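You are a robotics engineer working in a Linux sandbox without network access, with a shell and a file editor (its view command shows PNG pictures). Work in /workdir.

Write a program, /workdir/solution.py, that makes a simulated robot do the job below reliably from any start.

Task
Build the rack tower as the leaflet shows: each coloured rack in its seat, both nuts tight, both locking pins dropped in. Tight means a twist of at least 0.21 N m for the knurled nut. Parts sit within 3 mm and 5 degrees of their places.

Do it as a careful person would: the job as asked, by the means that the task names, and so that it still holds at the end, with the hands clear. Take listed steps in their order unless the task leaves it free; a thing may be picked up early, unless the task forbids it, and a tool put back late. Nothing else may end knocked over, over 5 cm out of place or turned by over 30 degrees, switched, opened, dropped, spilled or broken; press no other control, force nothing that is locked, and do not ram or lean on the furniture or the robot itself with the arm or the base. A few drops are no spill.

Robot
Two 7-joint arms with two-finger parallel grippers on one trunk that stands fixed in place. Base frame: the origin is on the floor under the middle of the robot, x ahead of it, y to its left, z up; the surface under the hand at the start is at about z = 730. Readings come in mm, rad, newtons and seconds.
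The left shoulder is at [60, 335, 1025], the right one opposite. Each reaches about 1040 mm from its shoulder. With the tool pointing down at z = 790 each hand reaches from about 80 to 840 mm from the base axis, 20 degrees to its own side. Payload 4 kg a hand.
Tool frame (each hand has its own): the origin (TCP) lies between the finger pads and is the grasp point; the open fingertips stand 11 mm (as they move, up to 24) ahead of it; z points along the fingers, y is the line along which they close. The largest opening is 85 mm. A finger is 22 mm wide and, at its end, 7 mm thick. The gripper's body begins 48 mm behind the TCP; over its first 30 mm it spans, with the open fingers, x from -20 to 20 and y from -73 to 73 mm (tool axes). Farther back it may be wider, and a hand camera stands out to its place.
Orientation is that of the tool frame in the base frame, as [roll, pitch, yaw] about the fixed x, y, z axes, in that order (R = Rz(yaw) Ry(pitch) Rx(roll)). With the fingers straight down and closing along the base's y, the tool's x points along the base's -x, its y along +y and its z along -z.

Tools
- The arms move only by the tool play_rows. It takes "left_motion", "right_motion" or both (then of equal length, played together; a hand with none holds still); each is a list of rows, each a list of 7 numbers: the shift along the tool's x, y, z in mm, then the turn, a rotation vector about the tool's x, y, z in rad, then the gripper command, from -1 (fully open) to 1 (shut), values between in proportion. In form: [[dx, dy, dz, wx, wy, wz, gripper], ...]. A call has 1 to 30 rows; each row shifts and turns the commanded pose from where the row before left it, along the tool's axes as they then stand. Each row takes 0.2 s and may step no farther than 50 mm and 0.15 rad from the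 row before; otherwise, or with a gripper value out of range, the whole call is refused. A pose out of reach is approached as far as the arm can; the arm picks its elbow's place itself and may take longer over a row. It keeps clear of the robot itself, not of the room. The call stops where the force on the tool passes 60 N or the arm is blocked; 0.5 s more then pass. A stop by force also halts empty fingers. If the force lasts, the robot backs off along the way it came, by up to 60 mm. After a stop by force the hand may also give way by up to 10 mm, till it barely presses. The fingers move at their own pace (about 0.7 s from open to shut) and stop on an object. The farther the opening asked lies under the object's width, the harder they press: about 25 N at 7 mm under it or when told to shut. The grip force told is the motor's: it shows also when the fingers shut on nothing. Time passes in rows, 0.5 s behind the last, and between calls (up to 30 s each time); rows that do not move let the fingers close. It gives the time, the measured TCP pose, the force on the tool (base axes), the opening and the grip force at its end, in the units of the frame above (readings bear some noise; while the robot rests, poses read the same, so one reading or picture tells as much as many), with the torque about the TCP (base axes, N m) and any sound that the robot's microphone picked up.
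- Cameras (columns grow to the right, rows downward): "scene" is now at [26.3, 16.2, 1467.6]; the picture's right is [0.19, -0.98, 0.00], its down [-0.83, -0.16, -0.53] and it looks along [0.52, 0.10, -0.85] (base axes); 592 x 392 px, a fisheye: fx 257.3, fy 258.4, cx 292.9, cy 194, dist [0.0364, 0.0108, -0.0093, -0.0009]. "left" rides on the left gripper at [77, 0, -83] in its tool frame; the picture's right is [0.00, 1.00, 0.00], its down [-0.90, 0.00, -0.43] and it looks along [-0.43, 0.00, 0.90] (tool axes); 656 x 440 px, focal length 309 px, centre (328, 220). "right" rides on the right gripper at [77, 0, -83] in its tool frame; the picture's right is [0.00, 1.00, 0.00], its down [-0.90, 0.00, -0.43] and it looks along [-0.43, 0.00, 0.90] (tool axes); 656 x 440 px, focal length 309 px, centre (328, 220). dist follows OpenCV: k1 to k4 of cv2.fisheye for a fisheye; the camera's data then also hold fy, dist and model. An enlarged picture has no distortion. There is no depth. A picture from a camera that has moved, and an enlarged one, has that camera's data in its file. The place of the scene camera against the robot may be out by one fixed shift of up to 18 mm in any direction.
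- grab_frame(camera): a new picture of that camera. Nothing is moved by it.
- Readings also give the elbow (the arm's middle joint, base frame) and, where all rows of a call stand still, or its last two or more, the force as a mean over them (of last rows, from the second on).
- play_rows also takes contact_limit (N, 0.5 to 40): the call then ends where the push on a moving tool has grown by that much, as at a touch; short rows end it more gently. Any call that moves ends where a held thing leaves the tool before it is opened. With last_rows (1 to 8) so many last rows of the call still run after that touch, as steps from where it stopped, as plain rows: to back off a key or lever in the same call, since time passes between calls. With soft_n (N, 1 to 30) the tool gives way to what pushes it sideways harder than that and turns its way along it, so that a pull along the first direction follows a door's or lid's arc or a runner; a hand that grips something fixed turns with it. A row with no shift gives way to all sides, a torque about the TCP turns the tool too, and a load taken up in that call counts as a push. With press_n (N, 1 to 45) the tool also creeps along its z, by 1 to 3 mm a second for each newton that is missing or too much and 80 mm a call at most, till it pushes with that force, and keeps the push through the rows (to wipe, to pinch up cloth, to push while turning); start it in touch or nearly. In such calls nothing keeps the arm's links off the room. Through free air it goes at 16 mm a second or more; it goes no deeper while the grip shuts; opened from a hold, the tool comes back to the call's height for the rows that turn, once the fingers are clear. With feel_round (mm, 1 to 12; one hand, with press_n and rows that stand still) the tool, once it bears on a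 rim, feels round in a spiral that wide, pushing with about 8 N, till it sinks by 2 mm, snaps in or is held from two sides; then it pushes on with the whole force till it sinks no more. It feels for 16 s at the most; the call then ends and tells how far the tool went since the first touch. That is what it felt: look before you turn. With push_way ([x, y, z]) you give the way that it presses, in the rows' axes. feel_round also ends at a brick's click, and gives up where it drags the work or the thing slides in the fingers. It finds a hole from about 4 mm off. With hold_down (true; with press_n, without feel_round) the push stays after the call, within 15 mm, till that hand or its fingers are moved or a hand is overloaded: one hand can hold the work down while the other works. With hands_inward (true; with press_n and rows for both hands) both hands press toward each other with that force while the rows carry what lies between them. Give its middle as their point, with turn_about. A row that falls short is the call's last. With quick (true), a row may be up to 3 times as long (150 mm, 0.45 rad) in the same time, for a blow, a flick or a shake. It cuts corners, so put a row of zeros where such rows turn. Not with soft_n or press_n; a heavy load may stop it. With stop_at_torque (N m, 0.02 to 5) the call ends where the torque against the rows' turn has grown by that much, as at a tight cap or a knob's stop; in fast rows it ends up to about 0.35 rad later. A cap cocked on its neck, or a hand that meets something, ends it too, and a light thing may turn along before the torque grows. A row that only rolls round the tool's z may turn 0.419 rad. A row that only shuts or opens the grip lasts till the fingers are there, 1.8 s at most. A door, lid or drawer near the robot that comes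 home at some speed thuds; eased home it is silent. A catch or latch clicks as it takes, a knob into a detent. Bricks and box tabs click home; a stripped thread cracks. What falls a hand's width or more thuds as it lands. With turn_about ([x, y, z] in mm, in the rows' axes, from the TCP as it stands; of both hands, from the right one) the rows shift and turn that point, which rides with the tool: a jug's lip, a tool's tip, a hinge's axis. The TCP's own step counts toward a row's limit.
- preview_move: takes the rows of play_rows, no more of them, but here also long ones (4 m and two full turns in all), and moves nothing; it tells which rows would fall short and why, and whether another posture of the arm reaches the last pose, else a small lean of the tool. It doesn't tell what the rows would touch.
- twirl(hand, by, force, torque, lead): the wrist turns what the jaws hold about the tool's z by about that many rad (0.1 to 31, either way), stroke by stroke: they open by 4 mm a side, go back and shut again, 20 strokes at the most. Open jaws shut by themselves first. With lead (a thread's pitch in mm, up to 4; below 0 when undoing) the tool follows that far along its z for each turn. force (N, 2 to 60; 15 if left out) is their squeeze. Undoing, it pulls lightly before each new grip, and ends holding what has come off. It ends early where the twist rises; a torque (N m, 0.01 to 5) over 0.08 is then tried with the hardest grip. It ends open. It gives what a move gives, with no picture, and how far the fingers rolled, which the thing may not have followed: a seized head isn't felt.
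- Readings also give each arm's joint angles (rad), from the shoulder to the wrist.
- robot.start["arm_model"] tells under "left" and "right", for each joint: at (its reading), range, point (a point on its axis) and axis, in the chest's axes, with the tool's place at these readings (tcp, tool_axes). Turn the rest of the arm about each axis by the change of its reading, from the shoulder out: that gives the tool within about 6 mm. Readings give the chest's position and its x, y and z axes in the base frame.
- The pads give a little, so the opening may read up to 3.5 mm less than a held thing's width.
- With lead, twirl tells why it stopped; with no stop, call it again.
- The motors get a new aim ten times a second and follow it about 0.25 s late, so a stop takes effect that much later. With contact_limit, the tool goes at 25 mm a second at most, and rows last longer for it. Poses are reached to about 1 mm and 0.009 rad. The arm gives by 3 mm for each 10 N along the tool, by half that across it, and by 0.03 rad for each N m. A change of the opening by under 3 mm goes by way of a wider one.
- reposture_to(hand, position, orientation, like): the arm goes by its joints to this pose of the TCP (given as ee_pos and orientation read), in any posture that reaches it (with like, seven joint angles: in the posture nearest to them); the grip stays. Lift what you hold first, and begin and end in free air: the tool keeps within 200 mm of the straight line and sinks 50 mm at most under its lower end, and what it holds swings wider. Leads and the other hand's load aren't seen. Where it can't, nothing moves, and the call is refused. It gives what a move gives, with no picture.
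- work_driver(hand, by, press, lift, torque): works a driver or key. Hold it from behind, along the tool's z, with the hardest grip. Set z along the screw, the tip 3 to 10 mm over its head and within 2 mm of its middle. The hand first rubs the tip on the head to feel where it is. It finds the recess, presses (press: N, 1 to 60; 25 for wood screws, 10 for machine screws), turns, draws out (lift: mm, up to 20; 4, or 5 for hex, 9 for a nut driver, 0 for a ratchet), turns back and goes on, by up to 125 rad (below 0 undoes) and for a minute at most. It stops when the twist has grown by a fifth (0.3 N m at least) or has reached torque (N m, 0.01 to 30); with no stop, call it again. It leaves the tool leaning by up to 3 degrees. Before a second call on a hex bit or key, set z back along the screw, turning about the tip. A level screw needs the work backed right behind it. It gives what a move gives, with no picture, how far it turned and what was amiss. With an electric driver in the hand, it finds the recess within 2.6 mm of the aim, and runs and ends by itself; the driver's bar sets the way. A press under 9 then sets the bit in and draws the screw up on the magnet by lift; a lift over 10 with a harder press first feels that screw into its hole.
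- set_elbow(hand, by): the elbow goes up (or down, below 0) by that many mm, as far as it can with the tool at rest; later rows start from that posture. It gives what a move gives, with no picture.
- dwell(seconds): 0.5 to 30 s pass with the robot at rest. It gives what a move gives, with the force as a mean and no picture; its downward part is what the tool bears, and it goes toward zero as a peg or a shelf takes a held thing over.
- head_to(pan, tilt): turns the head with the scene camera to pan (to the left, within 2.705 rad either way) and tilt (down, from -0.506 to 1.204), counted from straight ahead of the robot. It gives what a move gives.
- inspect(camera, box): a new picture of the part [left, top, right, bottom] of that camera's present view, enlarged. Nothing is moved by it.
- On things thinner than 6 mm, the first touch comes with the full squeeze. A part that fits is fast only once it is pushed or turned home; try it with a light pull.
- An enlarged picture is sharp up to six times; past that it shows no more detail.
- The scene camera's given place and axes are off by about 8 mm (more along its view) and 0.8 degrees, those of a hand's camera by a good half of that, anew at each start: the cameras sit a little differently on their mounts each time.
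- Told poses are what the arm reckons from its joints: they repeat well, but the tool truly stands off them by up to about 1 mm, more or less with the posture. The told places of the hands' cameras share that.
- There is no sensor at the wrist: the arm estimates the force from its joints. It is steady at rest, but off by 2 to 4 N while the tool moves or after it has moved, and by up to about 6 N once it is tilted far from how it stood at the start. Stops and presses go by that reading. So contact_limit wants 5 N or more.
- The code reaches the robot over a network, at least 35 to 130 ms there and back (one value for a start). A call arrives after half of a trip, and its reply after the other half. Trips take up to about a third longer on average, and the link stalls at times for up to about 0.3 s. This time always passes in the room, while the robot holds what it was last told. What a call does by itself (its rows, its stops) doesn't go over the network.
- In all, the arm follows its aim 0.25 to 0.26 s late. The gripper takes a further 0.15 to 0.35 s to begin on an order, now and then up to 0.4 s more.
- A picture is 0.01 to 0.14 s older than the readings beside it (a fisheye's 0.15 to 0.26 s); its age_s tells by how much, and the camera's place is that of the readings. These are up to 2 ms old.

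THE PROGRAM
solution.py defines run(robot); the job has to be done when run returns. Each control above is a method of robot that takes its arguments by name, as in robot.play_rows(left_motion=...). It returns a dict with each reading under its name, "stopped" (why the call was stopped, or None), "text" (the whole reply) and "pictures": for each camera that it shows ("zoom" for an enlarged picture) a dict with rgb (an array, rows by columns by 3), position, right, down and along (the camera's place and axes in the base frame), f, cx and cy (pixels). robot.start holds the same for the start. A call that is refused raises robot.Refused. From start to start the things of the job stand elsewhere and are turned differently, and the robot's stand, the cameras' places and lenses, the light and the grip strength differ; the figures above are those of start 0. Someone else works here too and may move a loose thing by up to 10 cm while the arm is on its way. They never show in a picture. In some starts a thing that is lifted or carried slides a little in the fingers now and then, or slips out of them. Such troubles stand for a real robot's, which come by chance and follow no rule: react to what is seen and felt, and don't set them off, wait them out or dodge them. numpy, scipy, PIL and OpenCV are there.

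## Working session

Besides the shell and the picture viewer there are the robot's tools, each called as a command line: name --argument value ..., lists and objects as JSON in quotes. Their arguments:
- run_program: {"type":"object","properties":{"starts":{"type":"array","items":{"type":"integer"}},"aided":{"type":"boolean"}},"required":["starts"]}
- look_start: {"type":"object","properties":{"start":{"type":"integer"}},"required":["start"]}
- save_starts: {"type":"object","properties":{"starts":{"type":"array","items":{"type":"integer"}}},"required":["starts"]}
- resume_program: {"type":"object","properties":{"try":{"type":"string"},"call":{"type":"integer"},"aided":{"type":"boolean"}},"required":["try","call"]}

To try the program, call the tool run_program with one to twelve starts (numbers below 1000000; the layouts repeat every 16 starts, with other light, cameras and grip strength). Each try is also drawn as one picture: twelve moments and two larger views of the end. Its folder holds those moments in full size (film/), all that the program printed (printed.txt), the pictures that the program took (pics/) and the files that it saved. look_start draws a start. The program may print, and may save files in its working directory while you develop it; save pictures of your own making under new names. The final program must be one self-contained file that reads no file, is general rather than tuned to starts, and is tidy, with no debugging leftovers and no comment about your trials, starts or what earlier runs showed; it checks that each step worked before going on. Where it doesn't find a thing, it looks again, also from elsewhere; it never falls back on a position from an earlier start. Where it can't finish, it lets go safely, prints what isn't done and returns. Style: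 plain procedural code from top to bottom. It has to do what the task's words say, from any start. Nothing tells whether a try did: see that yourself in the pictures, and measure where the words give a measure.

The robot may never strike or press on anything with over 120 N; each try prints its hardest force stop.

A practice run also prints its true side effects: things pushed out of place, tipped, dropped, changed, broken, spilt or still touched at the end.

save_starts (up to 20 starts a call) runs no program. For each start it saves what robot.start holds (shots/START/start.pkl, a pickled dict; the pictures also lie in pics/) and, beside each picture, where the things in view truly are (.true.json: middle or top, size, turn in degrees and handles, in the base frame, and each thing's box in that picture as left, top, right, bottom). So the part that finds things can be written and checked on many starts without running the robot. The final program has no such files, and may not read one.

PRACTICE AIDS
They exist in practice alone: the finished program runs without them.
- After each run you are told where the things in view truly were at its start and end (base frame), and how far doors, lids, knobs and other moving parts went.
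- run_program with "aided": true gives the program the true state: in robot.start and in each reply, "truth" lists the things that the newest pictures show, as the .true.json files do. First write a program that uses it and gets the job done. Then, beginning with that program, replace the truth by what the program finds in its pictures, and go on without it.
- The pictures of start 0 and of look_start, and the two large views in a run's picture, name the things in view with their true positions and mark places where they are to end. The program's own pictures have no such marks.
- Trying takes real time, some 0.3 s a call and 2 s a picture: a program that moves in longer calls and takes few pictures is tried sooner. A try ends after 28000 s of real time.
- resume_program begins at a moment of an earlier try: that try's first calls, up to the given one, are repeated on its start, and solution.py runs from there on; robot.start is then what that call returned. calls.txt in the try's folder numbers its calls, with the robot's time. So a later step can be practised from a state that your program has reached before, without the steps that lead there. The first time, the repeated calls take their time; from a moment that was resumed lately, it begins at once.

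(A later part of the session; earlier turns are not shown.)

```bash
cd /workdir; cat src/f_plan.py src/g_move.py
```

```text
# ------------------------------------------------------------------ room to move

FIELD = np.array([[-200, -1000], [1300, 1000]])
MARGINS = (2, 6, 12, 26)
LIFT, HOVER, RELEASE = 35, 70, 10


def cells(points):
    index = np.rint((points[..., :2] - FIELD[0]) / CELL).astype(int)
    return np.clip(index, 0, ((FIELD[1] - FIELD[0]) / CELL).astype(int) - 1)


def relief(others):
    """Height maps of the table and the given solids, one widened by each of the MARGINS."""
    heights = np.full(cells(FIELD[1]) + 1, TABLE_Z, np.float32)
    for solids, pose in others:
        for row in solids:
            corners = cells(place_of(pose, surface([np.r_[row[:6], 0]], 1000)))
            window = tuple(slice(low, high + 1) for low, high in zip(corners.min(0), corners.max(0)))
            spots = np.mgrid[window].reshape(2, -1).T * CELL + FIELD[0]
            patch = heights_over(spots, solids_at([(row[None], pose)]), TABLE_Z)
            heights[window] = np.maximum(heights[window], patch.reshape(heights[window].shape))
    return [cv2.dilate(heights, cv2.getStructuringElement(cv2.MORPH_ELLIPSE, (margin + 1, margin + 1)))
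            for margin in MARGINS]


def clearance(poses, points, heights):
    """For each pose, how far the points that ride with it stay above a height map."""
    poses = np.asarray(poses, np.float32)
    world = points.astype(np.float32) @ poses[:, :3, :3].swapaxes(1, 2) + poses[:, None, :3, 3]
    index = cells(world)
    return (world[..., 2] - heights[index[..., 0], index[..., 1]]).min(1)


@cache
def gripper_skin(*openings):
    """Points on the fingers at these openings, and points on the rest of the gripper."""
    fingers = [gripper_solids(opening)[1:FINGER_SOLIDS] for opening in openings]
    solids = gripper_solids(openings[0])
    return (np.vstack([surface(each[[0, 1, 8, 9]], 6) for each in fingers] + [surface(fingers[0], 12)]),
            surface(np.vstack([solids[:1], solids[FINGER_SOLIDS:]]), 12))


def raised(tool, rise):
    """A tool pose moved upward along its finger pads."""
    up = np.array([0, 0, 1]) - tool[2, 1] * tool[:3, 1]
    return frame(rise * up / (norm(up) + 1e-9)) @ tool


def tool_costs(hand, tools, openings, rises, maps):
    """What it costs a hand to come down by the rises onto each tool pose; infinite where it can't."""
    lean = np.arccos(np.clip(-tools[:, 2, 2], -1, 1))
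    cost = np.where((lean < rad(75)) & (np.abs(tools[:, 2, 1]) < 0.65), 0.5 * lean ** 2 + tools[:, 2, 1] ** 2, np.inf)
    above = np.array([raised(tool, rise) for tool, rise in zip(tools, np.broadcast_to(rises, len(tools)))])
    for poses in (tools, above):
        keep = np.isfinite(cost)
        if keep.any():
            cost[keep] += postures(hand, poses[keep])[1] / 2
    fingers, body = gripper_skin(*openings)
    for poses, points, heights, gap, price in (
            (tools, fingers, maps[0], -0.8, np.inf), (tools, body, maps[1], 5, np.inf),
            (above, fingers, maps[0], 0.8, np.inf), (above, body, maps[1], 5, np.inf),
            (tools, fingers, maps[0], 0.8, 1), (tools, fingers, maps[1], 0.8, 0.5),
            (tools, body, maps[2], 10, 0.5), (tools, body, maps[0], 45, 0.2)):
        keep = np.flatnonzero(np.isfinite(cost))
        if len(keep):
            cost[keep[clearance(poses[keep], points, heights) < gap]] += price
    return cost


# ------------------------------------------------------------------ grips and plans

ROUGH = 2


def grips(cost, width, gap, bearings, leans, low, inset=10.0, offsets=(0,), rolls=(0,), axes=UPRIGHT):
    """Tool poses in a part's frame, with the fingertips down to the height low and inset past what they hold.

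    A grip that costs ROUGH or more serves only to bring the part to a better place.
    """
    tip, found = finger_tip(width), []
    for bearing, lean, offset, roll in product(rad(bearings), rad(leans), offsets, rad(rolls)):
        across = np.sign(lean) * (11 - inset)
        height = low + inset * np.cos(lean) + (11 + abs(across)) * abs(np.sin(lean))
        pose = (axes @ turn("z", bearing) @ pointing((offset, 0, height), 0, lean) @ turn("x", roll)
                @ shift(-across, 0, inset - tip))
        found.append({"cost": cost + abs(offset) / 50 + 3 * abs(roll), "pose": pose, "width": width,
                      "opening": min(width + 2 * gap, 85)})
    return found


def tipped(height, axis, degrees):
    """The axes of a part that is tipped about a point of its own axis."""
    return shift(z=height) @ turn(axis, rad(degrees))


GRIPS = {
    "rack": (grips(0, 53, 11, [90], [0, 12, -12, 25, -25], 7, offsets=(0, 10, -10))
             + grips(1, 53, 5, [90], [0, 15, -15, 35, -35], 8, offsets=(0, 11, -11, 24, -24))
             + grips(1.5, 53, 7, [90], [0, 15, -15], 13, offsets=(0, 11, -11))
             + grips(2, 53, 16, [90], [0, 15, -15, 30, -30], 13, rolls=(10, -10))
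             + grips(2, 53, 16, [90], [0, 15, -15, 30, -30], 18, rolls=(19, -19))
             + grips(2, 72, 7, [0], [0, 20, -20, 45, -45], 25)
             + [grip for degrees in (45, -45, 135, -135)
                for grip in grips(2.5, 53, 10, [90], [0], -10, axes=tipped(19, "x", degrees))]),
    "shelf": (grips(0, 5, 11, [0, 180], [0, 15, -15, 30, -30], 12)
              + grips(2, 5, 14, [0, 180], [0, 20, -20], 18, rolls=(12, -12, 24, -24))),
    "top plate": (grips(0, 10, 11, [90, -90], [0, 15, -15, 30, -30], 17)
                  + grips(2, 10, 12, [90, -90], [0, 20, -20], 21, rolls=(12, -12, 24, -24))),
    "spacer": (grips(0, 20, 11, [0], [0, 15, 25, 55], 14)
               + grips(0.4, 20, 10, [0], [55], 10, inset=5.4)
               + grips(0.7, 20, 10, [0], [68], 10, inset=5.4)
               + grips(1.2, 20, 5, [0], [0, 25, 55, 68], 16, inset=7)
               + grips(1.5, 20, 5, [0], [55, 68], 10, inset=5.4)
               + grips(2, 20, 8, [0], [-25, -42, -55, -68], 10, inset=5.4)
               + grips(2.5, 20, 5, [0], [0], -4, inset=4, offsets=(0, 14), axes=tipped(21, "y", 90))
               + grips(2, SPACER, 9, [0], [0, 20, -20, 35, -35], -7.5, inset=5, axes=tipped(21, "x", 90))
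               + grips(2.5, SPACER, 5, [0], [0], -2, offsets=(9, -9), axes=tipped(21, "x", 90))),
    "nut": (grips(0, 30, 10, [0], [0], 5) + grips(1, 30, 5, [0], [0], 8)
            + grips(2, 30, 8, [0], [20, -20, 35, -35, 50, -50], 3, inset=7)
            + grips(2.5, 30, 5, [0], [0, 20, -20], 9, inset=5)
            + grips(2.5, 30, 5, [0], [0], -5, inset=5, offsets=(0, 7, -7), axes=tipped(11.5, "y", 90))
            + grips(2.5, 30, 8, [0], [45, -45], -10, inset=5, axes=tipped(11.5, "y", 180))),
    "pin": (grips(0, 15, 10, [0], [0, 12, 24], 162) + grips(1, 15, 8, [0], [55, 68], 161.5, inset=4.4)
            + grips(2, 15, 8, [0, 180], [0, 20, 35], -5.5, inset=4, axes=tipped(169, "y", 90))
            + grips(2.2, 5, 7, [0], [0, 20, -20], -4, inset=4, offsets=(0, 45, -45), axes=tipped(95, "y", 90))
            + grips(3, 5, 5, [0], [0, 15, -15], -2.2, inset=2, offsets=(0, 45, -45, 80), axes=tipped(95, "y", 90)))}

SPINS = [turn("z", angle) for angle in rad(np.arange(0, 360, 15))]
SYMMETRIES = {"rack": SPINS[::12], "shelf": SPINS[:1], "top plate": SPINS[:1], "nut": SPINS, "pin": SPINS,
              "spacer": SPINS + [shift(z=SPACER) @ turn("x", np.pi) @ spin for spin in SPINS]}


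def takings(kind, pose, maps, failed=()):
    """Every hand and grip that can take a thing, with the turn of its pose that suits it; the cheapest first.

    Tool poses like those that have failed, each given with its hand, cost more.
    """
    found, poses = [], pose @ np.array(SYMMETRIES[kind])
    for hand, grip in product(HANDS, GRIPS[kind]):
        tools = poses @ grip["pose"]
        costs = tool_costs(hand, tools, (grip["opening"], grip["width"]), LIFT, maps)
        for other, tool in failed:
            gaps = np.array([apart(tool, each) for each in tools])
            costs += (0.8 + 0.7 * (other == hand)) * np.exp(-gaps[:, 1] / 0.5) * (gaps[:, 0] < 40)
        if np.isfinite(costs.min()):
            found.append({"cost": costs.min() + grip["cost"], "hand": hand, "grip": grip, "pose": poses[costs.argmin()]})
    return sorted(found, key=lambda taking: taking["cost"])


def best_put(hand, kind, goal, grip, maps, near=None):
    """The cost of putting a held thing at a goal, and its pose when it is let go."""
    shorts = np.repeat(goal["shorts"], len(SYMMETRIES[kind]))
    poses = np.array([shift(z=short) @ goal["pose"] @ same for short in goal["shorts"] for same in SYMMETRIES[kind]])
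    tools = poses @ grip["pose"]
    costs = tool_costs(hand, tools, (grip["width"] + RELEASE, grip["width"]), goal["rise"] - shorts, maps) + shorts / 20
    if near is not None:
        costs += [0.1 * apart(near, tool)[1] for tool in tools]
    return costs.min(), poses[costs.argmin()]


def best_move(kind, options, goal, maps, bound=np.inf):
    """The best of the ways to take a thing that also bring it to the goal, or None."""
    best = None
    for option in options:
        if option["cost"] < bound and not (goal["seat"] and option["grip"]["cost"] >= ROUGH):
            cost = option["cost"] + best_put(option["hand"], kind, goal, option["grip"], maps)[0]
            if cost < bound:
                bound, best = cost, dict(option, cost=cost, goal=goal)
    return best


def free_spots(kind, lie, yaws, base, maps):
    """Goals on the mat, with room around them, where a thing can lie for a while; the handiest first."""
    places = [(x, y, yaw) for x in range(MAT_X[0] + 27, MAT_X[1], 25) for y in range(-375, 376, 25)
              for yaw in range(0, max(yaws) + 1, 45)]
    poses = base @ np.array([shift(x, y) @ turn("z", rad(yaw)) for x, y, yaw in places])
    sole = place_of(lie, MODELS[kind]["skin"][::3]) * (1, 1, 0)
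    free = (clearance(poses, sole, maps[2]) > -1) & (clearance(poses, sole, 2 * base[2, 3] - maps[0]) > -1)
    bother = (np.abs(poses[:, 1, 3] - 0.3 * base[1, 3]) + 2 * np.abs(poses[:, 0, 3] - 450)
              + 200 * (clearance(poses, sole, maps[3]) < -10))
    spots = []
    for pose in poses[free][bother[free].argsort()]:
        if len(spots) < 30 and all(np.dot(apart(pose, other), (1 / 80, 1)) > 0.7 for other in spots):
            spots.append(pose)
    return [{"pose": pose @ lie, "rise": LIFT, "shorts": [0, 2, 4], "seat": False} for pose in spots]


def plan_move(kind, pose, goal, base, maps, failed, later=None):
    """How to bring a thing toward its goal: straight there, or else first to a free spot. None if neither works.

    With later, the height maps of a later time, the thing goes to a spot that will still serve then.
    """
    options = takings(kind, pose, maps, failed)
    best = None if later else best_move(kind, options, goal, maps)
    for lie, _, _, yaws in LIES[kind]:
        if not options or best and best["cost"] < max(5, options[0]["cost"] + 4 * (not best["goal"]["seat"])):
            break
        for spot in free_spots(kind, lie, yaws, base, later or maps):
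            bound = best["cost"] - 1 if best else np.inf
            first = best_move(kind, options, spot, maps, bound)
            if first:
                second = best_move(kind, takings(kind, spot["pose"], later or maps), goal, maps, bound - first["cost"])
                cost = first["cost"] + 1 + (second["cost"] if second else 15 + 3 * lean_of(lie))
                best = dict(first, cost=cost) if cost < bound + 1 else best
                if cost < options[0]["cost"] + 3.5:
                    break
    return best


# ------------------------------------------------------------------ the leaflet's steps

LEVELS = (("blue", "red"), ("yellow", "green"), ("white", "pink"))
COVERS = (("shelf", SHELF), ("shelf", SHELF), ("top plate", TOP_PLATE))


def leaflet_steps():
    """The parts in their order: kind, name, and the place in the base's frame."""
    steps, z = [], BASE_TOP
    for colours, pocket, (cover, thickness) in zip(LEVELS, POCKETS, COVERS):
        steps += [("spacer", "spacer", (0, side * ROD_Y, z)) for side in BOTH]
        steps += [("rack", colour + " rack", (0, side * SEAT_Y, z - pocket)) for colour, side in zip(colours, BOTH)]
        steps.append((cover, cover, (0, 0, z + SPACER)))
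        z += SPACER + thickness
    steps += [("nut", "nut", (0, side * ROD_Y, z)) for side in BOTH]
    return steps + [("pin", "pin", (PIN_X, side * SEAT_Y, z - 160)) for side in BOTH]


def seat_goal(kind, place, base):
    """A seat in the tower: how high a part must rise to be clear of it, and how far short it may be let go."""
    rise = {"rack": 28, "pin": 175, "nut": ROD_TOP + 8 - place[2]}.get(kind, ROD_TOP + 15 - place[2])
    return {"pose": base @ shift(*place), "rise": rise, "seat": True,
            "shorts": [0, 12, 24, 36] if kind == "spacer" else [0] if kind == "nut" else [0, 3]}


# ------------------------------------------------------------------ moving and looking

CAMERA = shift(77, 0, -83) @ turn("y", rad(-25.5))
ALOFT = 1100


def tool_of(job, hand):
    axes = Rotation.from_euler("xyz", job.now[hand + "_orientation"]).as_matrix()
    return job.errors[hand][0] @ frame(job.now[hand + "_ee_pos"], axes)


def joints_of(job, hand):
    return np.array(job.now[hand + "_joint angles"])


def width_of(job, hand):
    return job.now[hand + "_gripper_width"]


def scene(job, without=None):
    """The solids of all that is known to stand on the table, the board first."""
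    return job.fixed + [(MODELS[thing["kind"]]["solids"], thing["pose"]) for thing in job.things
                        if thing is not without and thing["state"] != "held"]


def rows_through(job, hand, poses):
    rows, start = [], tool_of(job, hand)
    for goal in poses:
        distance, angle = apart(start, goal)
        count = int(np.ceil(max(distance / 49, angle / 0.148) - 1e-3))
        way, spin = goal[:3, 3] - start[:3, 3], rotation_vector(inv(start) @ goal)
        for _ in range(count):
            row = np.r_[way @ start[:3, :3], spin] / count
            start = start @ small(row)
            rows.append([*map(float, row), 1 - 2 * job.opening[hand] / 85])
    return rows


def play(job, hand, rows, **options):
    """Play rows; gives why they were stopped, or None."""
    for first in range(0, len(rows), 30):
        job.now = job.robot.play_rows(**{hand + "_motion": rows[first:first + 30]}, **options)
        if job.now["stopped"]:
            return job.now["stopped"]
    return None


def move(job, hand, *poses, **options):
    return play(job, hand, rows_through(job, hand, poses), **options)


def set_fingers(job, hand, opening):
    job.opening[hand] = opening
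    play(job, hand, [[0.0] * 6 + [1 - 2 * opening / 85]])


def route(job, hand, goal):
    """Tool poses that follow an even turn of the joints to the goal, lifted over all that is in the way."""
    now = joints_of(job, hand)
    change = posture(hand, goal, now) - now
    error = step_of(inv(tool_at(hand, now)) @ tool_of(job, hand))

    def path(count):
        return [tool_at(hand, now + share * change) @ small((1 - share) * error) for share in np.linspace(0, 1, count + 1)]

    fine = path(20)
    poses = path(int(np.ceil(20 * max(max(np.divide(apart(a, b), (44, 0.135))) for a, b in zip(fine, fine[1:])) + 0.01)))
    points = list(gripper_skin(5 * round(max(job.opening[hand], width_of(job, hand)) / 5)))
    if job.held and job.held["hand"] == hand:
        points.append(place_of(job.held["pose"], MODELS[job.held["thing"]["kind"]]["skin"]))
    heights = relief(scene(job))[3]
    for _ in range(3):
        need = np.pad(np.maximum(20 - clearance(poses, np.vstack(points), heights), 0), 1)
        hump = np.minimum(np.maximum.accumulate(need)[2:], np.maximum.accumulate(need[::-1])[:1:-1])
        poses = [within_reach(hand, shift(z=rise) @ pose) if rise else pose for rise, pose in zip(hump, poses)]
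    return poses + [goal]


def change_posture(job, hand, goal):
    """Go by the joints, high above everything, into the posture that a goal needs."""
    height = ALOFT + 140 * bool(job.held and job.held["thing"]["kind"] == "pin")
    tool = tool_of(job, hand)
    move(job, hand, shift(z=40) @ tool, within_reach(hand, shift(z=max(height - tool[2, 3], 40)) @ tool))
    joints = posture(hand, goal)
    while tool_at(hand, joints)[2, 3] < height and abs(joints[3]) > 0.3:
        joints[[1, 3]] -= 0.03 * np.sign(joints[[1, 3]])
    high = tool_at(hand, joints)
    if min(high[2, 3], tool_of(job, hand)[2, 3]) > height - 60:
        with suppress(job.robot.Refused):
            job.now = job.robot.reposture_to(hand=hand, position=high[:3, 3].tolist(), like=joints.tolist(),
                                             orientation=Rotation.from_matrix(high[:3, :3]).as_euler("xyz").tolist())


def travel(job, hand, goal):
    """Bring a hand through free air to a pose. Gives whether it got there."""
    other = HANDS[hand == "left"]
    if apart(tool_of(job, other), parking(other))[0] > 30 and apart(goal, parking(hand))[0] > 0:
        park(job, other)
    for _ in range(6):
        rows = rows_through(job, hand, route(job, hand, goal))
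        if not rows:
            return True
        if any("fall short" in key for key in job.robot.preview_move(**{hand + "_motion": rows[:30]})):
            change_posture(job, hand, goal)
        elif play(job, hand, rows[:30]):
            return False
        distance, angle = apart(tool_of(job, hand), goal)
        if distance < 8 and angle < 0.05:
            return True
    return False


def parking(hand):
    return pointing((330, 520 * SIDE[hand], 1120), rad(20 * SIDE[hand]))


def park(job, hand):
    return travel(job, hand, parking(hand))


def look(job, hand):
    job.now = job.robot.dwell(seconds=0.5)
    picture = job.robot.grab_frame(camera=hand)["pictures"][hand]
    return corrected(job, make_view(picture, hand, tool_of(job, hand), width_of(job, hand)))


def corrected(job, view):
    """A view with the errors of its arm and its camera's mount taken out."""
    offset, mount = job.errors[view["hand"]]
    view.pop("open", None)
    return dict(view, camera=offset @ view["told"] @ mount)


def look_at(job, hand, target, wishes):
    """Views of a point, as near as the arm can get to each wish: swing (None: along x), lean and distance."""
    views, maps = [], relief(scene(job))
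    straight = np.arctan2(*(target - shoulder(hand))[1::-1])
    job.opening[hand] = 85
    for swing, lean, distance in wishes:
        options = list(product((1, 0.6, 0.3), (0, 10, -10, 20, -20, 35), (0, 60, 120)))
        tools = []
        for share, more, farther in options:
            tool = pointing((0, 0, 0), 0 if swing is None else straight + share * rad(swing), rad(lean + more))
            tools.append(frame(target - place_of(tool @ CAMERA, (0, 0, distance + farther))) @ tool)
        costs = tool_costs(hand, np.array(tools), (85,), 0, maps[2:] + maps[3:])
        costs += [2 - 2 * share + abs(more) / 10 + farther / 40 for share, more, farther in options]
        if np.isfinite(costs.min()) and travel(job, hand, tools[costs.argmin()]):
            views.append(look(job, hand))
    return views
```

```bash
cd /workdir; cat src/h_job.py
```

```text
# ------------------------------------------------------------------ keeping stock

KIT = {"leaflet": 1, "shelf": 2, "top plate": 1, "rack": 6, "spacer": 6, "nut": 2, "pin": 2}
HOLDER = [shift(x, -406, 4) for x in (24, 84)]
UNKNOWN = (np.array([box((420, 1200), (-700, 800), (TABLE_Z, 935))]), UPRIGHT)


def middle_of(thing):
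    return place_of(thing["pose"], MODELS[thing["kind"]]["middle"])


def loose(job):
    return [thing for thing in job.things if thing["state"] == "loose" and thing["kind"] != "leaflet"]


def missing(job):
    counts = {kind: count - sum(thing["kind"] == kind for thing in job.things) for kind, count in KIT.items()}
    return {kind: count for kind, count in counts.items() if count > 0}


def forget(job, thing):
    job.things = [other for other in job.things if other is not thing]


def take_stock(job, views, area=AREA, fallen=False):
    """Forget the loose things in an area that the views don't bear out, and look there for all that are missing."""
    for thing in loose(job):
        middle = middle_of(thing)
        if ((area[0] + 30 < middle[:2]) & (middle[:2] < area[1] - 30)).all():
            share, count = support(MODELS[thing["kind"]], thing["pose"], showing(views, middle, 3), scene(job, thing))
            if count > 40 and share < 0.35:
                forget(job, thing)
    for slot in job.base @ np.array(HOLDER):
        if "pin" in missing(job) and all(apart(thing["pose"], slot)[0] > 20 for thing in job.things):
            pose, share = refine("pin", slot, views, scene(job))
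            if share > 0.45:
                job.things.append({"kind": "pin", "name": "pin", "pose": pose, "state": "loose", "support": share})
    found = [{"kind": kind, "name": kind, "pose": pose, "state": "loose", "support": share, "fallen": fallen}
             for kind, pose, share in find_things(missing(job), views, scene(job), area, fallen)]
    racks = [thing for thing in found if thing["kind"] == "rack"]
    names = [name for name in COLOURS if all(thing["name"] != name + " rack" for thing in job.things)]
    if racks:
        tones = [colour_of(MODELS["rack"], rack["pose"], showing(views, middle_of(rack), 6), scene(job)) for rack in racks]
        gaps = np.array([[norm(tone / tone.max() - COLOURS[name]) for name in names] for tone in tones])
        for row, column in zip(*linear_sum_assignment(gaps)):
            racks[row]["name"] = names[column] + " rack"
    job.things += found


def sweep(job, hand, wish=(None, 24, 410)):
    """Views of one hand's half of the table."""
    spots = ((350, 130), (560, 130), (770, 130), (770, 420), (560, 420), (350, 420))
    return [view for x, y in spots for view in look_at(job, hand, np.array([x, 50 + SIDE[hand] * y, TABLE_Z]), [wish])]


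def look_around(job, hand, place, fallen=False):
    """Take stock anew near a place."""
    target = np.r_[place[:2], TABLE_Z + 20]
    views = look_at(job, hand, target, [(0, 25, 330), (60, 5, 330), (-60, 5, 330), (0, 45, 330)])
    take_stock(job, views, around(frame(target), 190), fallen)


def look_everywhere(job):
    """Take stock anew of the whole table, from other sides each time, and then of what may lie on the tower."""
    job.searches += 1
    swing, lean = ((0, 35), (60, 10), (-60, 10))[job.searches % 3]
    views = [view for hand in HANDS for view in sweep(job, hand, (swing * SIDE[hand], lean, 380))]
    take_stock(job, views)
    if missing(job):
        take_stock(job, views, around(job.base, 190), fallen=True)


def nearest_hand(place):
    return min(HANDS, key=lambda hand: norm(place - shoulder(hand)))


def first_survey(job):
    """Find the base, measure the cameras against it and take stock. Gives whether that worked."""
    views, base = [], None
    for count, hand in enumerate(HANDS * 2):
        views += sweep(job, hand, (None, 24 + 12 * (count > 1), 410))
        base = find_base(views) if base is None else base
        if base is not None:
            views += look_at(job, hand, place_of(base, (0, 0, 50)), [
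                (90 * SIDE[hand], 10, 330), (0, 50, 330), (0, 0, 350), (-90 * SIDE[hand], 10, 330)])
            measured = calibrate(views, base) if count else None
            if measured:
                job.base, job.errors = measured
                job.fixed = [(BOARD, job.base), (MODELS["base"]["solids"], job.base)]
                take_stock(job, [corrected(job, view) for view in views])
                return True
    return False


def clear_doubts(job):
    """Look again at the things that showed poorly, and for those that didn't show."""
    for thing in loose(job):
        if thing["support"] < (0.65 if MODELS[thing["kind"]]["paint"] == "dark" else 0.5):
            forget(job, thing)
            look_around(job, nearest_hand(middle_of(thing)), middle_of(thing))
    for _ in range(2):
        if missing(job):
            look_everywhere(job)


def sighting(job, thing, guesses, views):
    """The pose near one of the guesses that the views support best, and its support."""
    model, others = MODELS[thing["kind"]], scene(job, thing)
    fits = [fit(model, guess, views, others, (2, 2, 3, 0.03, 0.03, 0.03), (4, 3, 2, 1.5, 1)) for guess in guesses]
    return max(((pose, support(model, pose, views, others)[0]) for pose in fits), key=lambda entry: entry[1])


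def find_fallen(job, hand, thing, place):
    """Look for a thing that is not where it should be: near a place with either hand, then all over."""
    forget(job, thing)
    for each in (hand, HANDS[hand == "left"]):
        if thing["kind"] in missing(job):
            look_around(job, each, place, fallen=True)
    if thing["kind"] in missing(job):
        look_everywhere(job)


# ------------------------------------------------------------------ taking

def holding(job):
    return width_of(job, job.held["hand"]) > 0.6 * job.held["grip"]["width"]


def held_pose(job):
    return tool_of(job, job.held["hand"]) @ job.held["pose"]


def track(job, thing, view):
    """A loose thing's pose as a close view shows it, and its support."""
    model, others = MODELS[thing["kind"]], scene(job, thing)
    pose = settled(model, thing["pose"], [view], others, (6, 4, 3, 2, 1.5, 1))
    if thing["kind"] in ("spacer", "nut", "pin"):
        pose = pose @ turn("z", -yaw_of(inv(thing["pose"]) @ pose))
    return pose, support(model, pose, [view], others)[0]


def let_go(job, rise):
    """Open the fingers a little and draw them up and away."""
    hand = job.held["hand"]
    set_fingers(job, hand, min(max(job.held["grip"]["width"], width_of(job, hand)) + RELEASE, 85))
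    job.held["thing"].update(pose=held_pose(job), state="loose")
    job.held = None
    tool = tool_of(job, hand)
    move(job, hand, shift(z=25) @ tool, within_reach(hand, shift(z=max(rise, 50)) @ tool))


def take(job, thing, plan):
    """Look closely at a thing, grip it and lift it clear. Gives whether the hand has closed on it."""
    hand, grip, kind = plan["hand"], plan["grip"], thing["kind"]
    thing["pose"], tool = plan["pose"], plan["pose"] @ grip["pose"]
    doubts = sum(norm(failed[:3, 3] - tool[:3, 3]) < 40 for _, failed in job.failed)
    job.failed.append((hand, tool))
    job.opening[hand] = grip["opening"]
    if not travel(job, hand, within_reach(hand, raised(tool, HOVER))):
        return False
    pose, share = track(job, thing, look(job, hand))
    if share > max(0.5 - 0.08 * doubts, 0.3):
        distance, angle = apart(pose, thing["pose"])
        thing["pose"], tool = pose, pose @ grip["pose"]
        if distance > 6 or angle > 0.15:
            job.failed.pop()
            return False
        move(job, hand, raised(tool, LIFT), tool, contact_limit=12)
        if apart(tool_of(job, hand), tool)[0] < 3:
            set_fingers(job, hand, 0)
            width, taken = width_of(job, hand), tool_of(job, hand)
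            if -5 < width - grip["width"] < (12 if grip["cost"] >= ROUGH else 2.5) and width > 2:
                lift = max(LIFT, 15 - clearance([pose], MODELS[kind]["skin"], relief(scene(job, thing))[0])[0])
                job.held = {"thing": thing, "hand": hand, "grip": grip, "width": width, "taken": taken, "lift": lift,
                            "pose": small(step_of(inv(taken) @ tool) * (1, 0, 1, 0, 1, 0)) @ inv(grip["pose"])}
                thing["state"] = "held"
                move(job, hand, shift(z=lift) @ taken)
                return True
            set_fingers(job, hand, grip["opening"])
        move(job, hand, raised(tool_of(job, hand), HOVER))
    forget(job, thing)
    look_around(job, hand, middle_of(thing), thing.get("fallen", False))
    return False


def in_hand(job, view):
    """The pose of the held thing in the tool frame, and its support. A slide has to show, the more so the odder it is."""
    kind, tool = job.held["thing"]["kind"], view["tool"]
    model, before = HELD_MODELS[kind], tool @ job.held["pose"]
    up = raised(tool, 1)[:3, 3] - tool[:3, 3]
    pads = frame(place_of(tool, (0, 0, 14)), np.column_stack([np.cross(tool[:3, 1], up), tool[:3, 1], up]))
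    tilts = (0,) if kind in ("pin", "nut") else (0, -0.06, 0.06)

    def fitted(across, down, tilt):
        start = pads @ small((across, 0, -down, 0, tilt, 0)) @ inv(pads) @ before
        sigma = (0.3, 0.1, 0.3, 0.005 if kind == "pin" else 0.002, 0.006 if len(tilts) > 1 else 1e-4, 0.002)
        pose = fit(model, start, [view], [], sigma, (3, 2, 1.5, 1, 1), pads)
        x, _, z, _, angle, _ = step_of(inv(pads) @ pose @ inv(before) @ pads)
        share = support(model, pose, [view], [])[0]
        return share - 0.025 * abs(x) - 0.006 * abs(z) - 0.03 * max(z, 0) - abs(angle), inv(tool) @ pose, share

    best = fitted(0, 0, 0)
    for starts, enough in ((product((0, -2.5, 2.5), (0, 3.5, 7, 11), tilts), 0.75),
                           (product((0, -6, 6), (0, 7, 14, 19), [k * tilt for k in (1, 3, 5) for tilt in tilts]), 0.45)):
        if best[2] < enough:
            slid = max((fitted(*start) for start in set(starts)), key=lambda entry: entry[0])
            best = slid if slid[0] > best[0] + 0.03 else best
    return best[1:]


# ------------------------------------------------------------------ putting

# How far short of its seat a part may stop and still be on its way in.
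SLACK = {"spacer": 15, "rack": 12, "shelf": 12, "top plate": 12, "nut": 11, "pin": 20}
# The tip of a held pin hardly shows its offset toward the camera, so after a miss these offsets are tried in turn.
PIN_OFFSETS = (0, 2, -2, 4, -4, 6.5, -6.5, 9, -9, 0)


def seat_error(job, goal, view):
    """The shift that brings a goal onto its seat as a view shows the plate or the base that has it."""
    kind = job.held["thing"]["kind"]
    plates = [thing for thing in job.things if thing["state"] == "built" and thing["kind"] in ("shelf", "top plate")]
    carrier = plates[-1] if plates and kind in ("rack", "pin") else None
    model, guess, meant = ((MODELS[carrier["kind"]], carrier["pose"], carrier["goal"]["pose"]) if carrier else
                           (MODELS["base"], job.base, job.base))
    others = [entry for entry in scene(job) if entry[1] is not guess or entry[0] is not model["solids"]]
    others.append((MODELS[kind]["solids"], held_pose(job)))
    pose = fit(model, guess, [view], others, (0.25, 0.25, 0.05, 1e-4, 1e-4, 1e-3 if carrier else 1e-4), (2, 1.5, 1))
    seat = place_of(pose @ inv(meant), goal["pose"][:3, 3])
    return shift(*(seat - goal["pose"][:3, 3])[:2])


def line_up(job, goal):
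    """Hold the thing over its goal, checked by the camera. Gives the pose that it is to be let go in, or None."""
    held = job.held
    hand, kind = held["hand"], held["thing"]["kind"]
    middle, maps, error = MODELS[kind]["middle"], relief(scene(job)), UPRIGHT
    for looks in range(6):
        grip = dict(held["grip"], pose=inv(held["pose"]))
        cost, aim = best_put(hand, kind, goal, grip, maps, tool_of(job, hand))
        slipping = held["grip"]["cost"] < ROUGH and width_of(job, hand) < held["width"] - 3
        if slipping or not holding(job) or not np.isfinite(cost):
            return None
        aim = error @ aim
        above = shift(z=goal["rise"] + (place_of(goal["pose"], middle) - place_of(aim, middle))[2]) @ aim @ grip["pose"]
        distance, angle = apart(tool_of(job, hand), above)
        if move(job, hand, above) if distance < 12 and angle < 0.15 else not travel(job, hand, above):
            return None
        if looks and distance < 3 and angle < 0.04:
            return aim
        view = look(job, hand)
        held["pose"] = in_hand(job, view)[0]
        if goal["seat"]:
            error = seat_error(job, goal, view)
    return None


def height_left(job, aim):
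    """How far the held thing still is above its aim."""
    middle = MODELS[job.held["thing"]["kind"]]["middle"]
    return (place_of(held_pose(job), middle) - place_of(aim, middle))[2]


def lower(job, aim, feel):
    """Lower the held thing to its aim, or till it touches; with feel it seeks its way from there. Gives what is left."""
    hand, kind = job.held["hand"], job.held["thing"]["kind"]
    move(job, hand, shift(z=-2) @ aim @ inv(job.held["pose"]), contact_limit=10)
    if holding(job) and height_left(job, aim) > SLACK[kind] and feel:
        play(job, hand, [[0.0] * 6 + [1]] * 2, press_n=12, feel_round=4, push_way=(-tool_of(job, hand)[2, :3]).tolist())
        if holding(job) and height_left(job, aim) > SLACK[kind]:
            move(job, hand, shift(z=-2 - height_left(job, aim)) @ tool_of(job, hand), contact_limit=10)
    return height_left(job, aim)


def screw_down(job, aim):
    """Turn the held nut down its rod. Gives whether it got tight on the plate; if not, it is turned off again."""
    hand = job.held["hand"]
    for _ in range(6):
        if height_left(job, aim) > -2.5:
            job.now = job.robot.twirl(hand=hand, by=min(31, 5 * (height_left(job, aim) + 3)), lead=1.25, torque=0.32)
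            if job.now["stopped"]:
                break
    if "twist" in str(job.now["stopped"]) and height_left(job, aim) < 3.5:
        return True
    for _ in range(5):
        if width_of(job, hand) > job.held["width"] + 3 and height_left(job, aim) < SLACK["nut"]:
            job.now = job.robot.twirl(hand=hand, by=-31, lead=-1.25)
    set_fingers(job, hand, 0)
    return False


def put(job, goal):
    """Bring the held thing onto its goal, and let go of it there. Gives whether it got that far."""
    hand, kind = job.held["hand"], job.held["thing"]["kind"]
    for attempt in range(len(PIN_OFFSETS) - 1 if kind == "pin" and goal["seat"] else 4):
        aim = line_up(job, goal)
        if aim is None:
            return False
        above = tool_of(job, hand)
        left = lower(job, aim, goal["seat"] and kind not in ("pin", "rack"))
        if not holding(job):
            return False
        if left < (3 if kind == "rack" and not attempt else SLACK[kind]):
            if kind != "nut" or not goal["seat"] or screw_down(job, aim):
                let_go(job, 0 if kind == "pin" else above[2, 3] - tool_of(job, hand)[2, 3])
                return True
        if move(job, hand, above):
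            return False
        if kind == "pin":
            job.held["pose"] = turn("y", (PIN_OFFSETS[attempt + 1] - PIN_OFFSETS[attempt]) / 170) @ job.held["pose"]
    return False


def put_back(job):
    """Set the held thing down where it was taken from."""
    hand, taken = job.held["hand"], job.held["taken"]
    for _ in range(2):
        if holding(job) and not travel(job, hand, shift(z=job.held["lift"] + 10) @ taken):
            move(job, hand, shift(z=30) @ tool_of(job, hand))
    if holding(job):
        tool = tool_of(job, hand)
        move(job, hand, shift(z=taken[2, 3] - tool[2, 3]) @ tool, contact_limit=10)
    if holding(job):
        let_go(job, HOVER)


def sits(thing, goal):
    """Whether a thing is in a seat, as closely as the pictures tell."""
    off = middle_of(thing) - middle_of(dict(thing, pose=goal["pose"]))
    return (norm(off[:2]) < 4.5 and off[2] < 3
            and min(apart(thing["pose"], goal["pose"] @ same)[1] for same in SYMMETRIES[thing["kind"]]) < 0.14)


def check_seat(job, hand, thing, goal, slipped):
    """Find out where a thing is that has left the hand over its seat."""
    model, others, left = MODELS[thing["kind"]], scene(job, thing), thing["pose"]
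    target = place_of(goal["pose"], model["middle"] * (1, 1, 1.8 if thing["kind"] == "pin" else 1))
    views, felt = [look(job, hand)], not slipped and sits(thing, goal)
    for wishes in ([], [(0, 35, 240), (50, 15, 240)]):
        views += look_at(job, hand, target, wishes)
        thing["pose"] = fit(model, goal["pose"], views, others, (1, 1, 0.1, 0.002, 0.002, 0.01), (4, 3, 2, 1.5, 1))
        share = support(model, thing["pose"], views, others)[0]
        if felt and share > 0.6:
            return
    higher, better = sighting(job, thing, [shift(z=z) @ goal["pose"] for z in np.arange(0, goal["rise"], 6)], views)
    if better > max(0.5, share + 0.1):
        thing.update(pose=higher, fallen=True)
    elif share < 0.45:
        find_fallen(job, hand, thing, left[:3, 3])
        if not slipped and thing["kind"] in missing(job):
            job.things.append(thing)


def carry(job, thing, plan):
    """Try once to bring a thing to the goal of a plan. It ends with an empty hand."""
    hand, goal = plan["hand"], plan["goal"]
    if not take(job, thing, plan):
        return
    if put(job, goal):
        job.failed.pop()
        if goal["seat"] and thing["kind"] != "nut":
            check_seat(job, hand, thing, goal, False)
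        else:
            thing.update(pose=goal["pose"], tight=goal["seat"])
        return
    put_back(job)
    if job.held:
        thing.update(pose=held_pose(job), state="loose")
        job.held = None
        move(job, hand, within_reach(hand, shift(z=40) @ tool_of(job, hand)))
        if goal["seat"] and norm((middle_of(thing) - goal["pose"][:3, 3])[:2]) < 25:
            check_seat(job, hand, thing, goal, True)
        else:
            find_fallen(job, hand, thing, middle_of(thing))


# ------------------------------------------------------------------ the job

def plan_for(job, thing, goal, later=None):
    """A plan that brings a thing toward its goal; with later, to a spot that is clear of those solids too."""
    others = scene(job, thing)
    return plan_move(thing["kind"], thing["pose"], goal, job.base, relief(others), job.failed,
                     later and relief(others + later))


def make_room(job):
    """Move the parts that the tower would put out of reach before their turn comes."""
    steps = leaflet_steps()
    tower = [(MODELS[kind]["solids"], job.base @ shift(*place)) for kind, _, place in steps]
    last = {name: index for index, (_, name, _) in enumerate(steps)}
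    for thing in loose(job):
        index = last[thing["name"]]
        later = relief(scene(job, thing) + tower[:index])
        if any(other is thing for other in job.things) and not takings(thing["kind"], thing["pose"], later):
            plan = plan_for(job, thing, seat_goal(thing["kind"], steps[index][2], job.base), tower[:index])
            if plan:
                carry(job, thing, plan)


def free_up(job, thing):
    """Move a loose neighbour that keeps the hands from a thing. Gives whether there was one."""
    def gap(other):
        return norm(middle_of(other) - middle_of(thing))

    for other in sorted((other for other in loose(job) if other is not thing and gap(other) < 220), key=gap):
        kind, place = next(step[::2] for step in leaflet_steps()[::-1] if step[1] == other["name"])
        without = [entry for entry in scene(job, thing) if entry[1] is not other["pose"]]
        if takings(thing["kind"], thing["pose"], relief(without)):
            room = (np.array([cylinder(*middle_of(thing)[:2], 90, (TABLE_Z, TABLE_Z + 30))]), UPRIGHT)
            plan = plan_for(job, other, seat_goal(kind, place, job.base), [room])
            if plan:
                carry(job, other, plan)
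                return True
    return False


def build(job, kind, name, place):
    """Bring a part to its seat, by way of a free spot if need be. Gives whether it is seen to sit there."""
    goal, searches = seat_goal(kind, place, job.base), job.searches
    for _ in range(14):
        things = [thing for thing in loose(job) if thing["name"] == name]
        plans = [(plan, thing) for thing in things for plan in [plan_for(job, thing, goal)] if plan]
        if plans:
            plan, thing = min(plans, key=lambda entry: entry[0]["cost"] - 10 * entry[1].get("fallen", False))
            carry(job, thing, plan)
        elif not any(free_up(job, thing) for thing in things):
            if job.searches > searches + 2:
                return False
            for thing in things:
                forget(job, thing)
                look_around(job, nearest_hand(middle_of(thing)), middle_of(thing))
            look_everywhere(job)
        for thing in loose(job):
            if thing["name"] == name and sits(thing, goal) and (kind != "nut" or thing.get("tight")):
                thing.update(state="built", goal=goal)
                return True
    return False


def run(robot):
    job = SimpleNamespace(robot=robot, now=robot.start, errors=dict.fromkeys(HANDS, (UPRIGHT, UPRIGHT)),
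                          opening=dict.fromkeys(HANDS, 85), base=None, fixed=[UNKNOWN], things=[], held=None,
                          failed=[], searches=0)
    steps = leaflet_steps()
    try:
        if first_survey(job):
            clear_doubts(job)
            make_room(job)
            while steps and build(job, *steps[0]):
                steps.pop(0)
    except robot.Refused as refusal:
        print("The robot refused a move:", refusal)
    with suppress(robot.Refused):
        if job.held:
            put_back(job)
        for hand in HANDS:
            park(job, hand)
    print("Not done: " + ", ".join(name for _, name, _ in steps) if steps else "The tower is built.")
```

```bash
cd /workdir; cat dev/debug.py dev/mk.py dev/rv.py dev/lg.sh dev/an.sh; cat dev/inj1.py; ls dev runs
```

```text
# ---- practice only
import pickle, time, traceback, os
from PIL import Image
np.set_printoptions(precision=2, suppress=True, linewidth=200)
_L = open('log.txt', 'w'); _S = SimpleNamespace(n=0, job=None, truth=[], calls=0)
def _log(*a): print(f"{_S.job.now['time']:.0f}" if _S.job else '', *a, file=_L, flush=True)
def _d(a, b): s = step_of(inv(a) @ b); return np.r_[s[:3], np.degrees(s[3:])].round(1)
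def _w(a, b): return np.r_[b[:3, 3] - a[:3, 3], np.degrees(rotation_vector(b @ inv(a)))].round(1)
class _Spy:
    def __init__(s, r): s.r = r; s.start = r.start; s.Refused = r.Refused
    def __getattr__(s, k):
        def f(**kw):
            try: o = getattr(s.r, k)(**kw)
            except s.r.Refused as e: _log('REFUSED', k, str(e)[:300]); raise
            _S.calls += 1
            if k == 'grab_frame': _S.pic = o['pictures'][kw['camera']]; _S.truth = o.get('truth', [])
            elif k == 'preview_move':
                if any('fall short' in x for x in o): _log('PREVIEW', o['text'][:300].replace('\n', ' '))
            elif k != 'dwell':
                h = kw.get('hand') or ('left' if 'left_motion' in kw else 'right')
                opt = {a: b for a, b in kw.items() if 'motion' not in a and a not in ('position', 'orientation', 'like')}
                snd = [x for x in o['text'].split('\n') if 'sound' in x.lower() or 'hear' in x.lower()]
                if opt or o['stopped'] or snd: _log('  #%d' % _S.calls, k, opt, 'F', np.array(o[h + '_wrist_force']), 'w', o[h + '_gripper_width'], o['stopped'] or '', *snd)
                if k not in ('play_rows', 'reposture_to') or 'press_n' in kw: _log('   TEXT', ' | '.join(x for x in o['text'].split('\n') if not x.startswith(('left_', 'right_', 'chest', 'head', 'time')))[:700])
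            return o
        return f
def _wrap(name, after):
    inner = globals()[name]
    def outer(*a, **k):
        t = time.process_time(); r = inner(*a, **k); after(r, time.process_time() - t, *a, **k); return r
    globals()[name] = outer
def _look(v, dt, job, hand):
    _S.view = v; _S.n += 1; p = dict(_S.pic); p['reading'] = {a: b for a, b in job.now.items() if a not in ('pictures', 'text')}; p.pop('rgb')
    Image.fromarray(_S.pic['rgb']).save(f'v{_S.n:03}.png', compress_level=1)
    p.update(camera=v['camera'], tool=v['tool'], truth=_S.truth, state=_state(job)); pickle.dump(p, open(f'v{_S.n:03}.pkl', 'wb'))
def _state(job): return {k: v for k, v in vars(job).items() if k not in ('robot', 'now')}
def _true(kind, pose):
    mid = place_of(pose, MODELS[kind]['middle']); T = [t for t in _S.truth if kind in t['name']]
    if not T: return ''
    t = min(T, key=lambda t: norm(mid - t['centre'])); return f"true{(t['centre'] - mid).round(0)} tilt {t['tilt']}"
_wrap('look', _look)
_wrap('track', lambda r, dt, job, thing, *a, **k: _log(f' v{_S.n} track', thing['name'], thing['pose'][:3, 3].round(), _w(thing['pose'], r[0]), f'sup {r[1]:.2f}', _true(thing['kind'], r[0])))
_wrap('in_hand', lambda r, dt, job, view: _log(f' v{_S.n} in_hand', _w(shift(z=-14) @ job.held['pose'] @ inv(job.held['pose']) @ shift(z=14), shift(z=-14) @ r[0] @ inv(job.held['pose']) @ shift(z=14)), f'sup {r[1]:.2f} {dt:.1f}s', _true(job.held['thing']['kind'], view['tool'] @ r[0])))
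_wrap('seat_error', lambda r, dt, *a: _log('  seat', r[:3, 3].round(2)))
_wrap('lower', lambda r, dt, job, aim, feel: _log('  left', round(r, 1), 'off', _w(aim, held_pose(job))))
_wrap('sighting', lambda r, dt, job, thing, guesses, views: _log(f' v{_S.n} sighting', _w(guesses[0], r[0]), f'sup {r[1]:.2f} vs {support(MODELS[thing["kind"]], thing["pose"], views, scene(job, thing))[0]:.2f}', _true(thing['kind'], r[0])))
_wrap('check_seat', lambda r, dt, job, hand, thing, goal, slipped: _log(f' v{_S.n} seat check', slipped, _w(goal['pose'], thing['pose']), f'sup {support(MODELS[thing["kind"]], thing["pose"], [_S.view], scene(job, thing))[0]:.2f}', _true(thing['kind'], goal['pose'])))
_wrap('put_back', lambda r, dt, job: _log('PUT BACK, still held:', bool(job.held)))
_wrap('change_posture', lambda r, dt, job, hand, goal: _log('CHANGE POSTURE', hand, joints_of(job, hand), posture(hand, goal)))
_wrap('free_up', lambda r, dt, job, thing: _log('FREE UP', thing['name'], r))
_wrap('screw_down', lambda r, dt, job, aim: _log('  screwed', r, round(height_left(job, aim), 1)))
_wrap('line_up', lambda r, dt, job, goal: r is None and _log('LINE UP failed, w', width_of(job, job.held['hand'])))
_wrap('travel', lambda r, dt, job, hand, goal: (not r or abs(joints_of(job, hand) - posture(hand, goal, joints_of(job, hand))).max() > 0.8) and _log('  travel', hand, r, goal[:3, 3].round(), _w(goal, tool_of(job, hand)), joints_of(job, hand)))
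_wrap('take_stock', lambda r, dt, job, views, *a, **k: (_log(f'STOCK v{_S.n}', len(views), 'views', f'{dt:.0f}s', missing(job), *[f"{t['name']}{middle_of(t).round()}/{np.degrees(lean_of(t['pose'])):.0f}/{t['support']:.2f}" for t in job.things if 'seen' not in t and (len(views) < 20 or t['support'] < 0.65)]), [t.update(seen=1) for t in job.things]))
_take, _build, _run, _first = take, build, run, first_survey
def take(job, thing, plan):
    g = plan['grip']; _log('take', thing['name'], thing['pose'][:3, 3].round(), plan['hand'], f"cost {plan['cost']:.1f}", 'lean', np.degrees(rotation_vector(g['pose'] @ turn('x', np.pi))).round(), 'seat' if plan['goal']['seat'] else f"relay {plan['goal']['pose'][:3, 3].round()}")
    r = _take(job, thing, plan); _log('  took', r, 'w', width_of(job, plan['hand'])); return r
def build(job, *step):
    _S.step += 1
    if _S.step <= RESUME.get('step', 0): return True
    if _S.step > RESUME.get('last', 99): return False
    _log(f'== step {_S.step} call {_S.calls}', step); pickle.dump(_state(job), open(f'step{_S.step}.pkl', 'wb')); return _build(job, *step)
def first_survey(job):
    _S.job = job; _S.step = 0
    if RESUME.get('state'):
        vars(job).update(pickle.loads(RESUME['state'])); job.fixed = [(BOARD, job.base), (MODELS['base']['solids'], job.base)]; return True
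    r = _first(job); _log('base', r and job.base[:3, 3], r and [step_of(e[0])[:3] for e in job.errors.values()]); return r
if RESUME.get('inject'): exec(RESUME['inject'])
def run(robot):
    try: _run(_Spy(robot))
    except Exception: _log(traceback.format_exc()); print(traceback.format_exc()[-600:])
    _log('END cpu', round(time.process_time()), 'calls', _S.calls, 'views', _S.n)
import sys,glob
# mk.py [final] | [last=N] [from=runs/xxx step=N]
a=dict(x.split('=') for x in sys.argv[1:] if '=' in x); src=''.join(open(f).read() for f in sorted(glob.glob('/workdir/src/*.py')))
if 'final' not in sys.argv:
    R={}
    if 'last' in a: R['last']=int(a['last'])
    if 'inject' in a: R['inject']=open(a['inject']).read()
    if 'from' in a:
        R['state']=open(f"{a['from']}/step{a['step']}.pkl",'rb').read(); R['step']=int(a['step'])-1
        print([l for l in open(a['from']+'/log.txt') if f"== step {a['step']} " in l])
    src+=f'\nRESUME={R!r}\n'+open('/workdir/dev/debug.py').read()
open('/workdir/solution.py','w').write(src); compile(src,'solution.py','exec')
from data import *
use(globals(),'abcdefgh')
def lv(run,n):
    path=f'/workdir/runs/{run}/v{n:03}'; v=loadv(path); p=pickle.load(open(path+'.pkl','rb')); v['camera']=p['camera']; v['tool']=p['tool']
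    v['gripper']=(v['gripper'][0],p['tool']); v['truth']=p['truth']; job=SimpleNamespace(**p['state']); job.now=p['reading']
    if job.base is not None: job.fixed=[(BOARD,job.base),(MODELS['base']['solids'],job.base)]
    return v,job
def raw(v,box=(178,60,478,360),scale=2,gain=.6):
    return cv2.resize((255*(v['rgb'][box[1]:box[3],box[0]:box[2]]/255)**gain).astype('u1'),None,fx=scale,fy=scale,interpolation=cv2.INTER_CUBIC)
#!/bin/bash
# lg.sh run fromstep [tostep]
awk -v a=$2 -v b=${3:-99} '/== step/{s=$4} s+0>=a && s+0<=b' /workdir/runs/$1/log.txt | sed -E 's/ +/ /g; s/\[ /[/g; s/ \]/]/g; s/stopped in row ([0-9]+) \((left|right) hand\): the force on the tool changed.*/TOUCH/; s/play_rows \{.contact_limit.: ([0-9]+)\}/c\1/; s/-0\.([] ])/0\1/g; s/([0-9])\.([] ])/\1\2/g' | cut -c1-${W:-170}
#!/bin/bash
# an.sh run [from] [to]: only the unusual lines
W=400 /workdir/dev/lg.sh $1 ${2:-0} ${3:-99} | awk '/== step/{s="s"$4; next} /left the tool|STOCK|PUT BACK|LINE UP|CHANGE|FREE UP|took False|REFUSED|sighting|went since|relay|heard|Traceback|Error|screwed|travel .* False/{print s,$0; next} / left [0-9]/{if ($3>3) print s,$0}' | sed -E "s/TEXT .*went since the first touch/FELT/; s/stopped in row [0-9]+ \((left|right) hand\): the held thing left the tool; the commanded pose is now the measured one/SLIP/; s/play_rows \{\}//" | cut -c1-${W:-150}
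_se, _lw, _sd = seat_error, lower, screw_down
_I = SimpleNamespace(done=set(), rng=np.random.default_rng(1), cut=True)
def _on(job): return int(abs(job.robot.start['left_ee_pos'][0]) * 10) % 3 == 0
def seat_error(job, goal, view):
    r = _se(job, goal, view); kind = job.held['thing']['kind']
    if _on(job) and _S.step not in _I.done and kind != 'rack':
        a = np.random.default_rng(_S.step).uniform(0, 6.3); d = 2.5 if kind != 'spacer' else 3.5
        _log('  INJECT', (d * np.array([np.cos(a), np.sin(a)])).round(1)); return shift(d * np.cos(a), d * np.sin(a)) @ r
    return r
def lower(job, aim, feel):
    _I.done.add(_S.step); return _lw(job, aim, feel)
def screw_down(job, aim):
    if _on(job) and _I.cut:
        _I.cut = False; tw = job.robot.twirl
        def once(**k):
            del job.robot.twirl; return dict(tw(**dict(k, by=9)), stopped='test')
        job.robot.twirl = once
    return _sd(job, aim)
dev:
E_006_start0.pkl
E_006_start9.pkl
all.py
an.sh
cal
collect.py
data.py
debug.py
fix1.py
geo1.py
geo2.py
geo3.py
hv.py
inj1.py
leaf1.py
lg.sh
lib0.py
lib1.py
lib2.py
mk.py
mont.py
par.sh
rv.py
sub.py
t1.py
t2.py
t_14.py
t_base.py
t_cal.py
t_cal2.py
t_cal3.py
t_cal4.py
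t_cand.py
t_cmp.py
t_dim.py
t_dim2.py
t_dim3.py
t_f2.py
t_fail.py
t_find.py
t_fing.py
t_h.py
t_hr.py
t_hr2.py
t_ih.py
t_ih2.py
t_ih3.py
t_ih4.py
t_ih5.py
t_leaf.py
t_lp.py
t_lp2.py
t_m2.py
t_miss.py
t_pin.py
t_plan.py
t_show.py
t_slide.py
t_sp.py
t_v.py
t_z.py
tools.py
util.py

runs:
002_start0
003_start1
003_start12
003_start14
003_start2
003_start21
003_start3
003_start4
003_start9
004_start0
005_start1
006_start0
006_start9
007_start0
007_start1
007_start2
007_start3
007_start4
007_start5
007_start6
007_start7
008_start10
008_start11
008_start12
008_start13
008_start14
008_start15
008_start8
008_start9
009_start0
010_start0
011_start0
012_start0
012_start1
012_start10
012_start11
012_start14
012_start3
012_start5
012_start9
013_start0
013_start1
013_start12
013_start13
013_start14
013_start15
013_start2
013_start4
013_start6
013_start7
013_start8
013_start9
```

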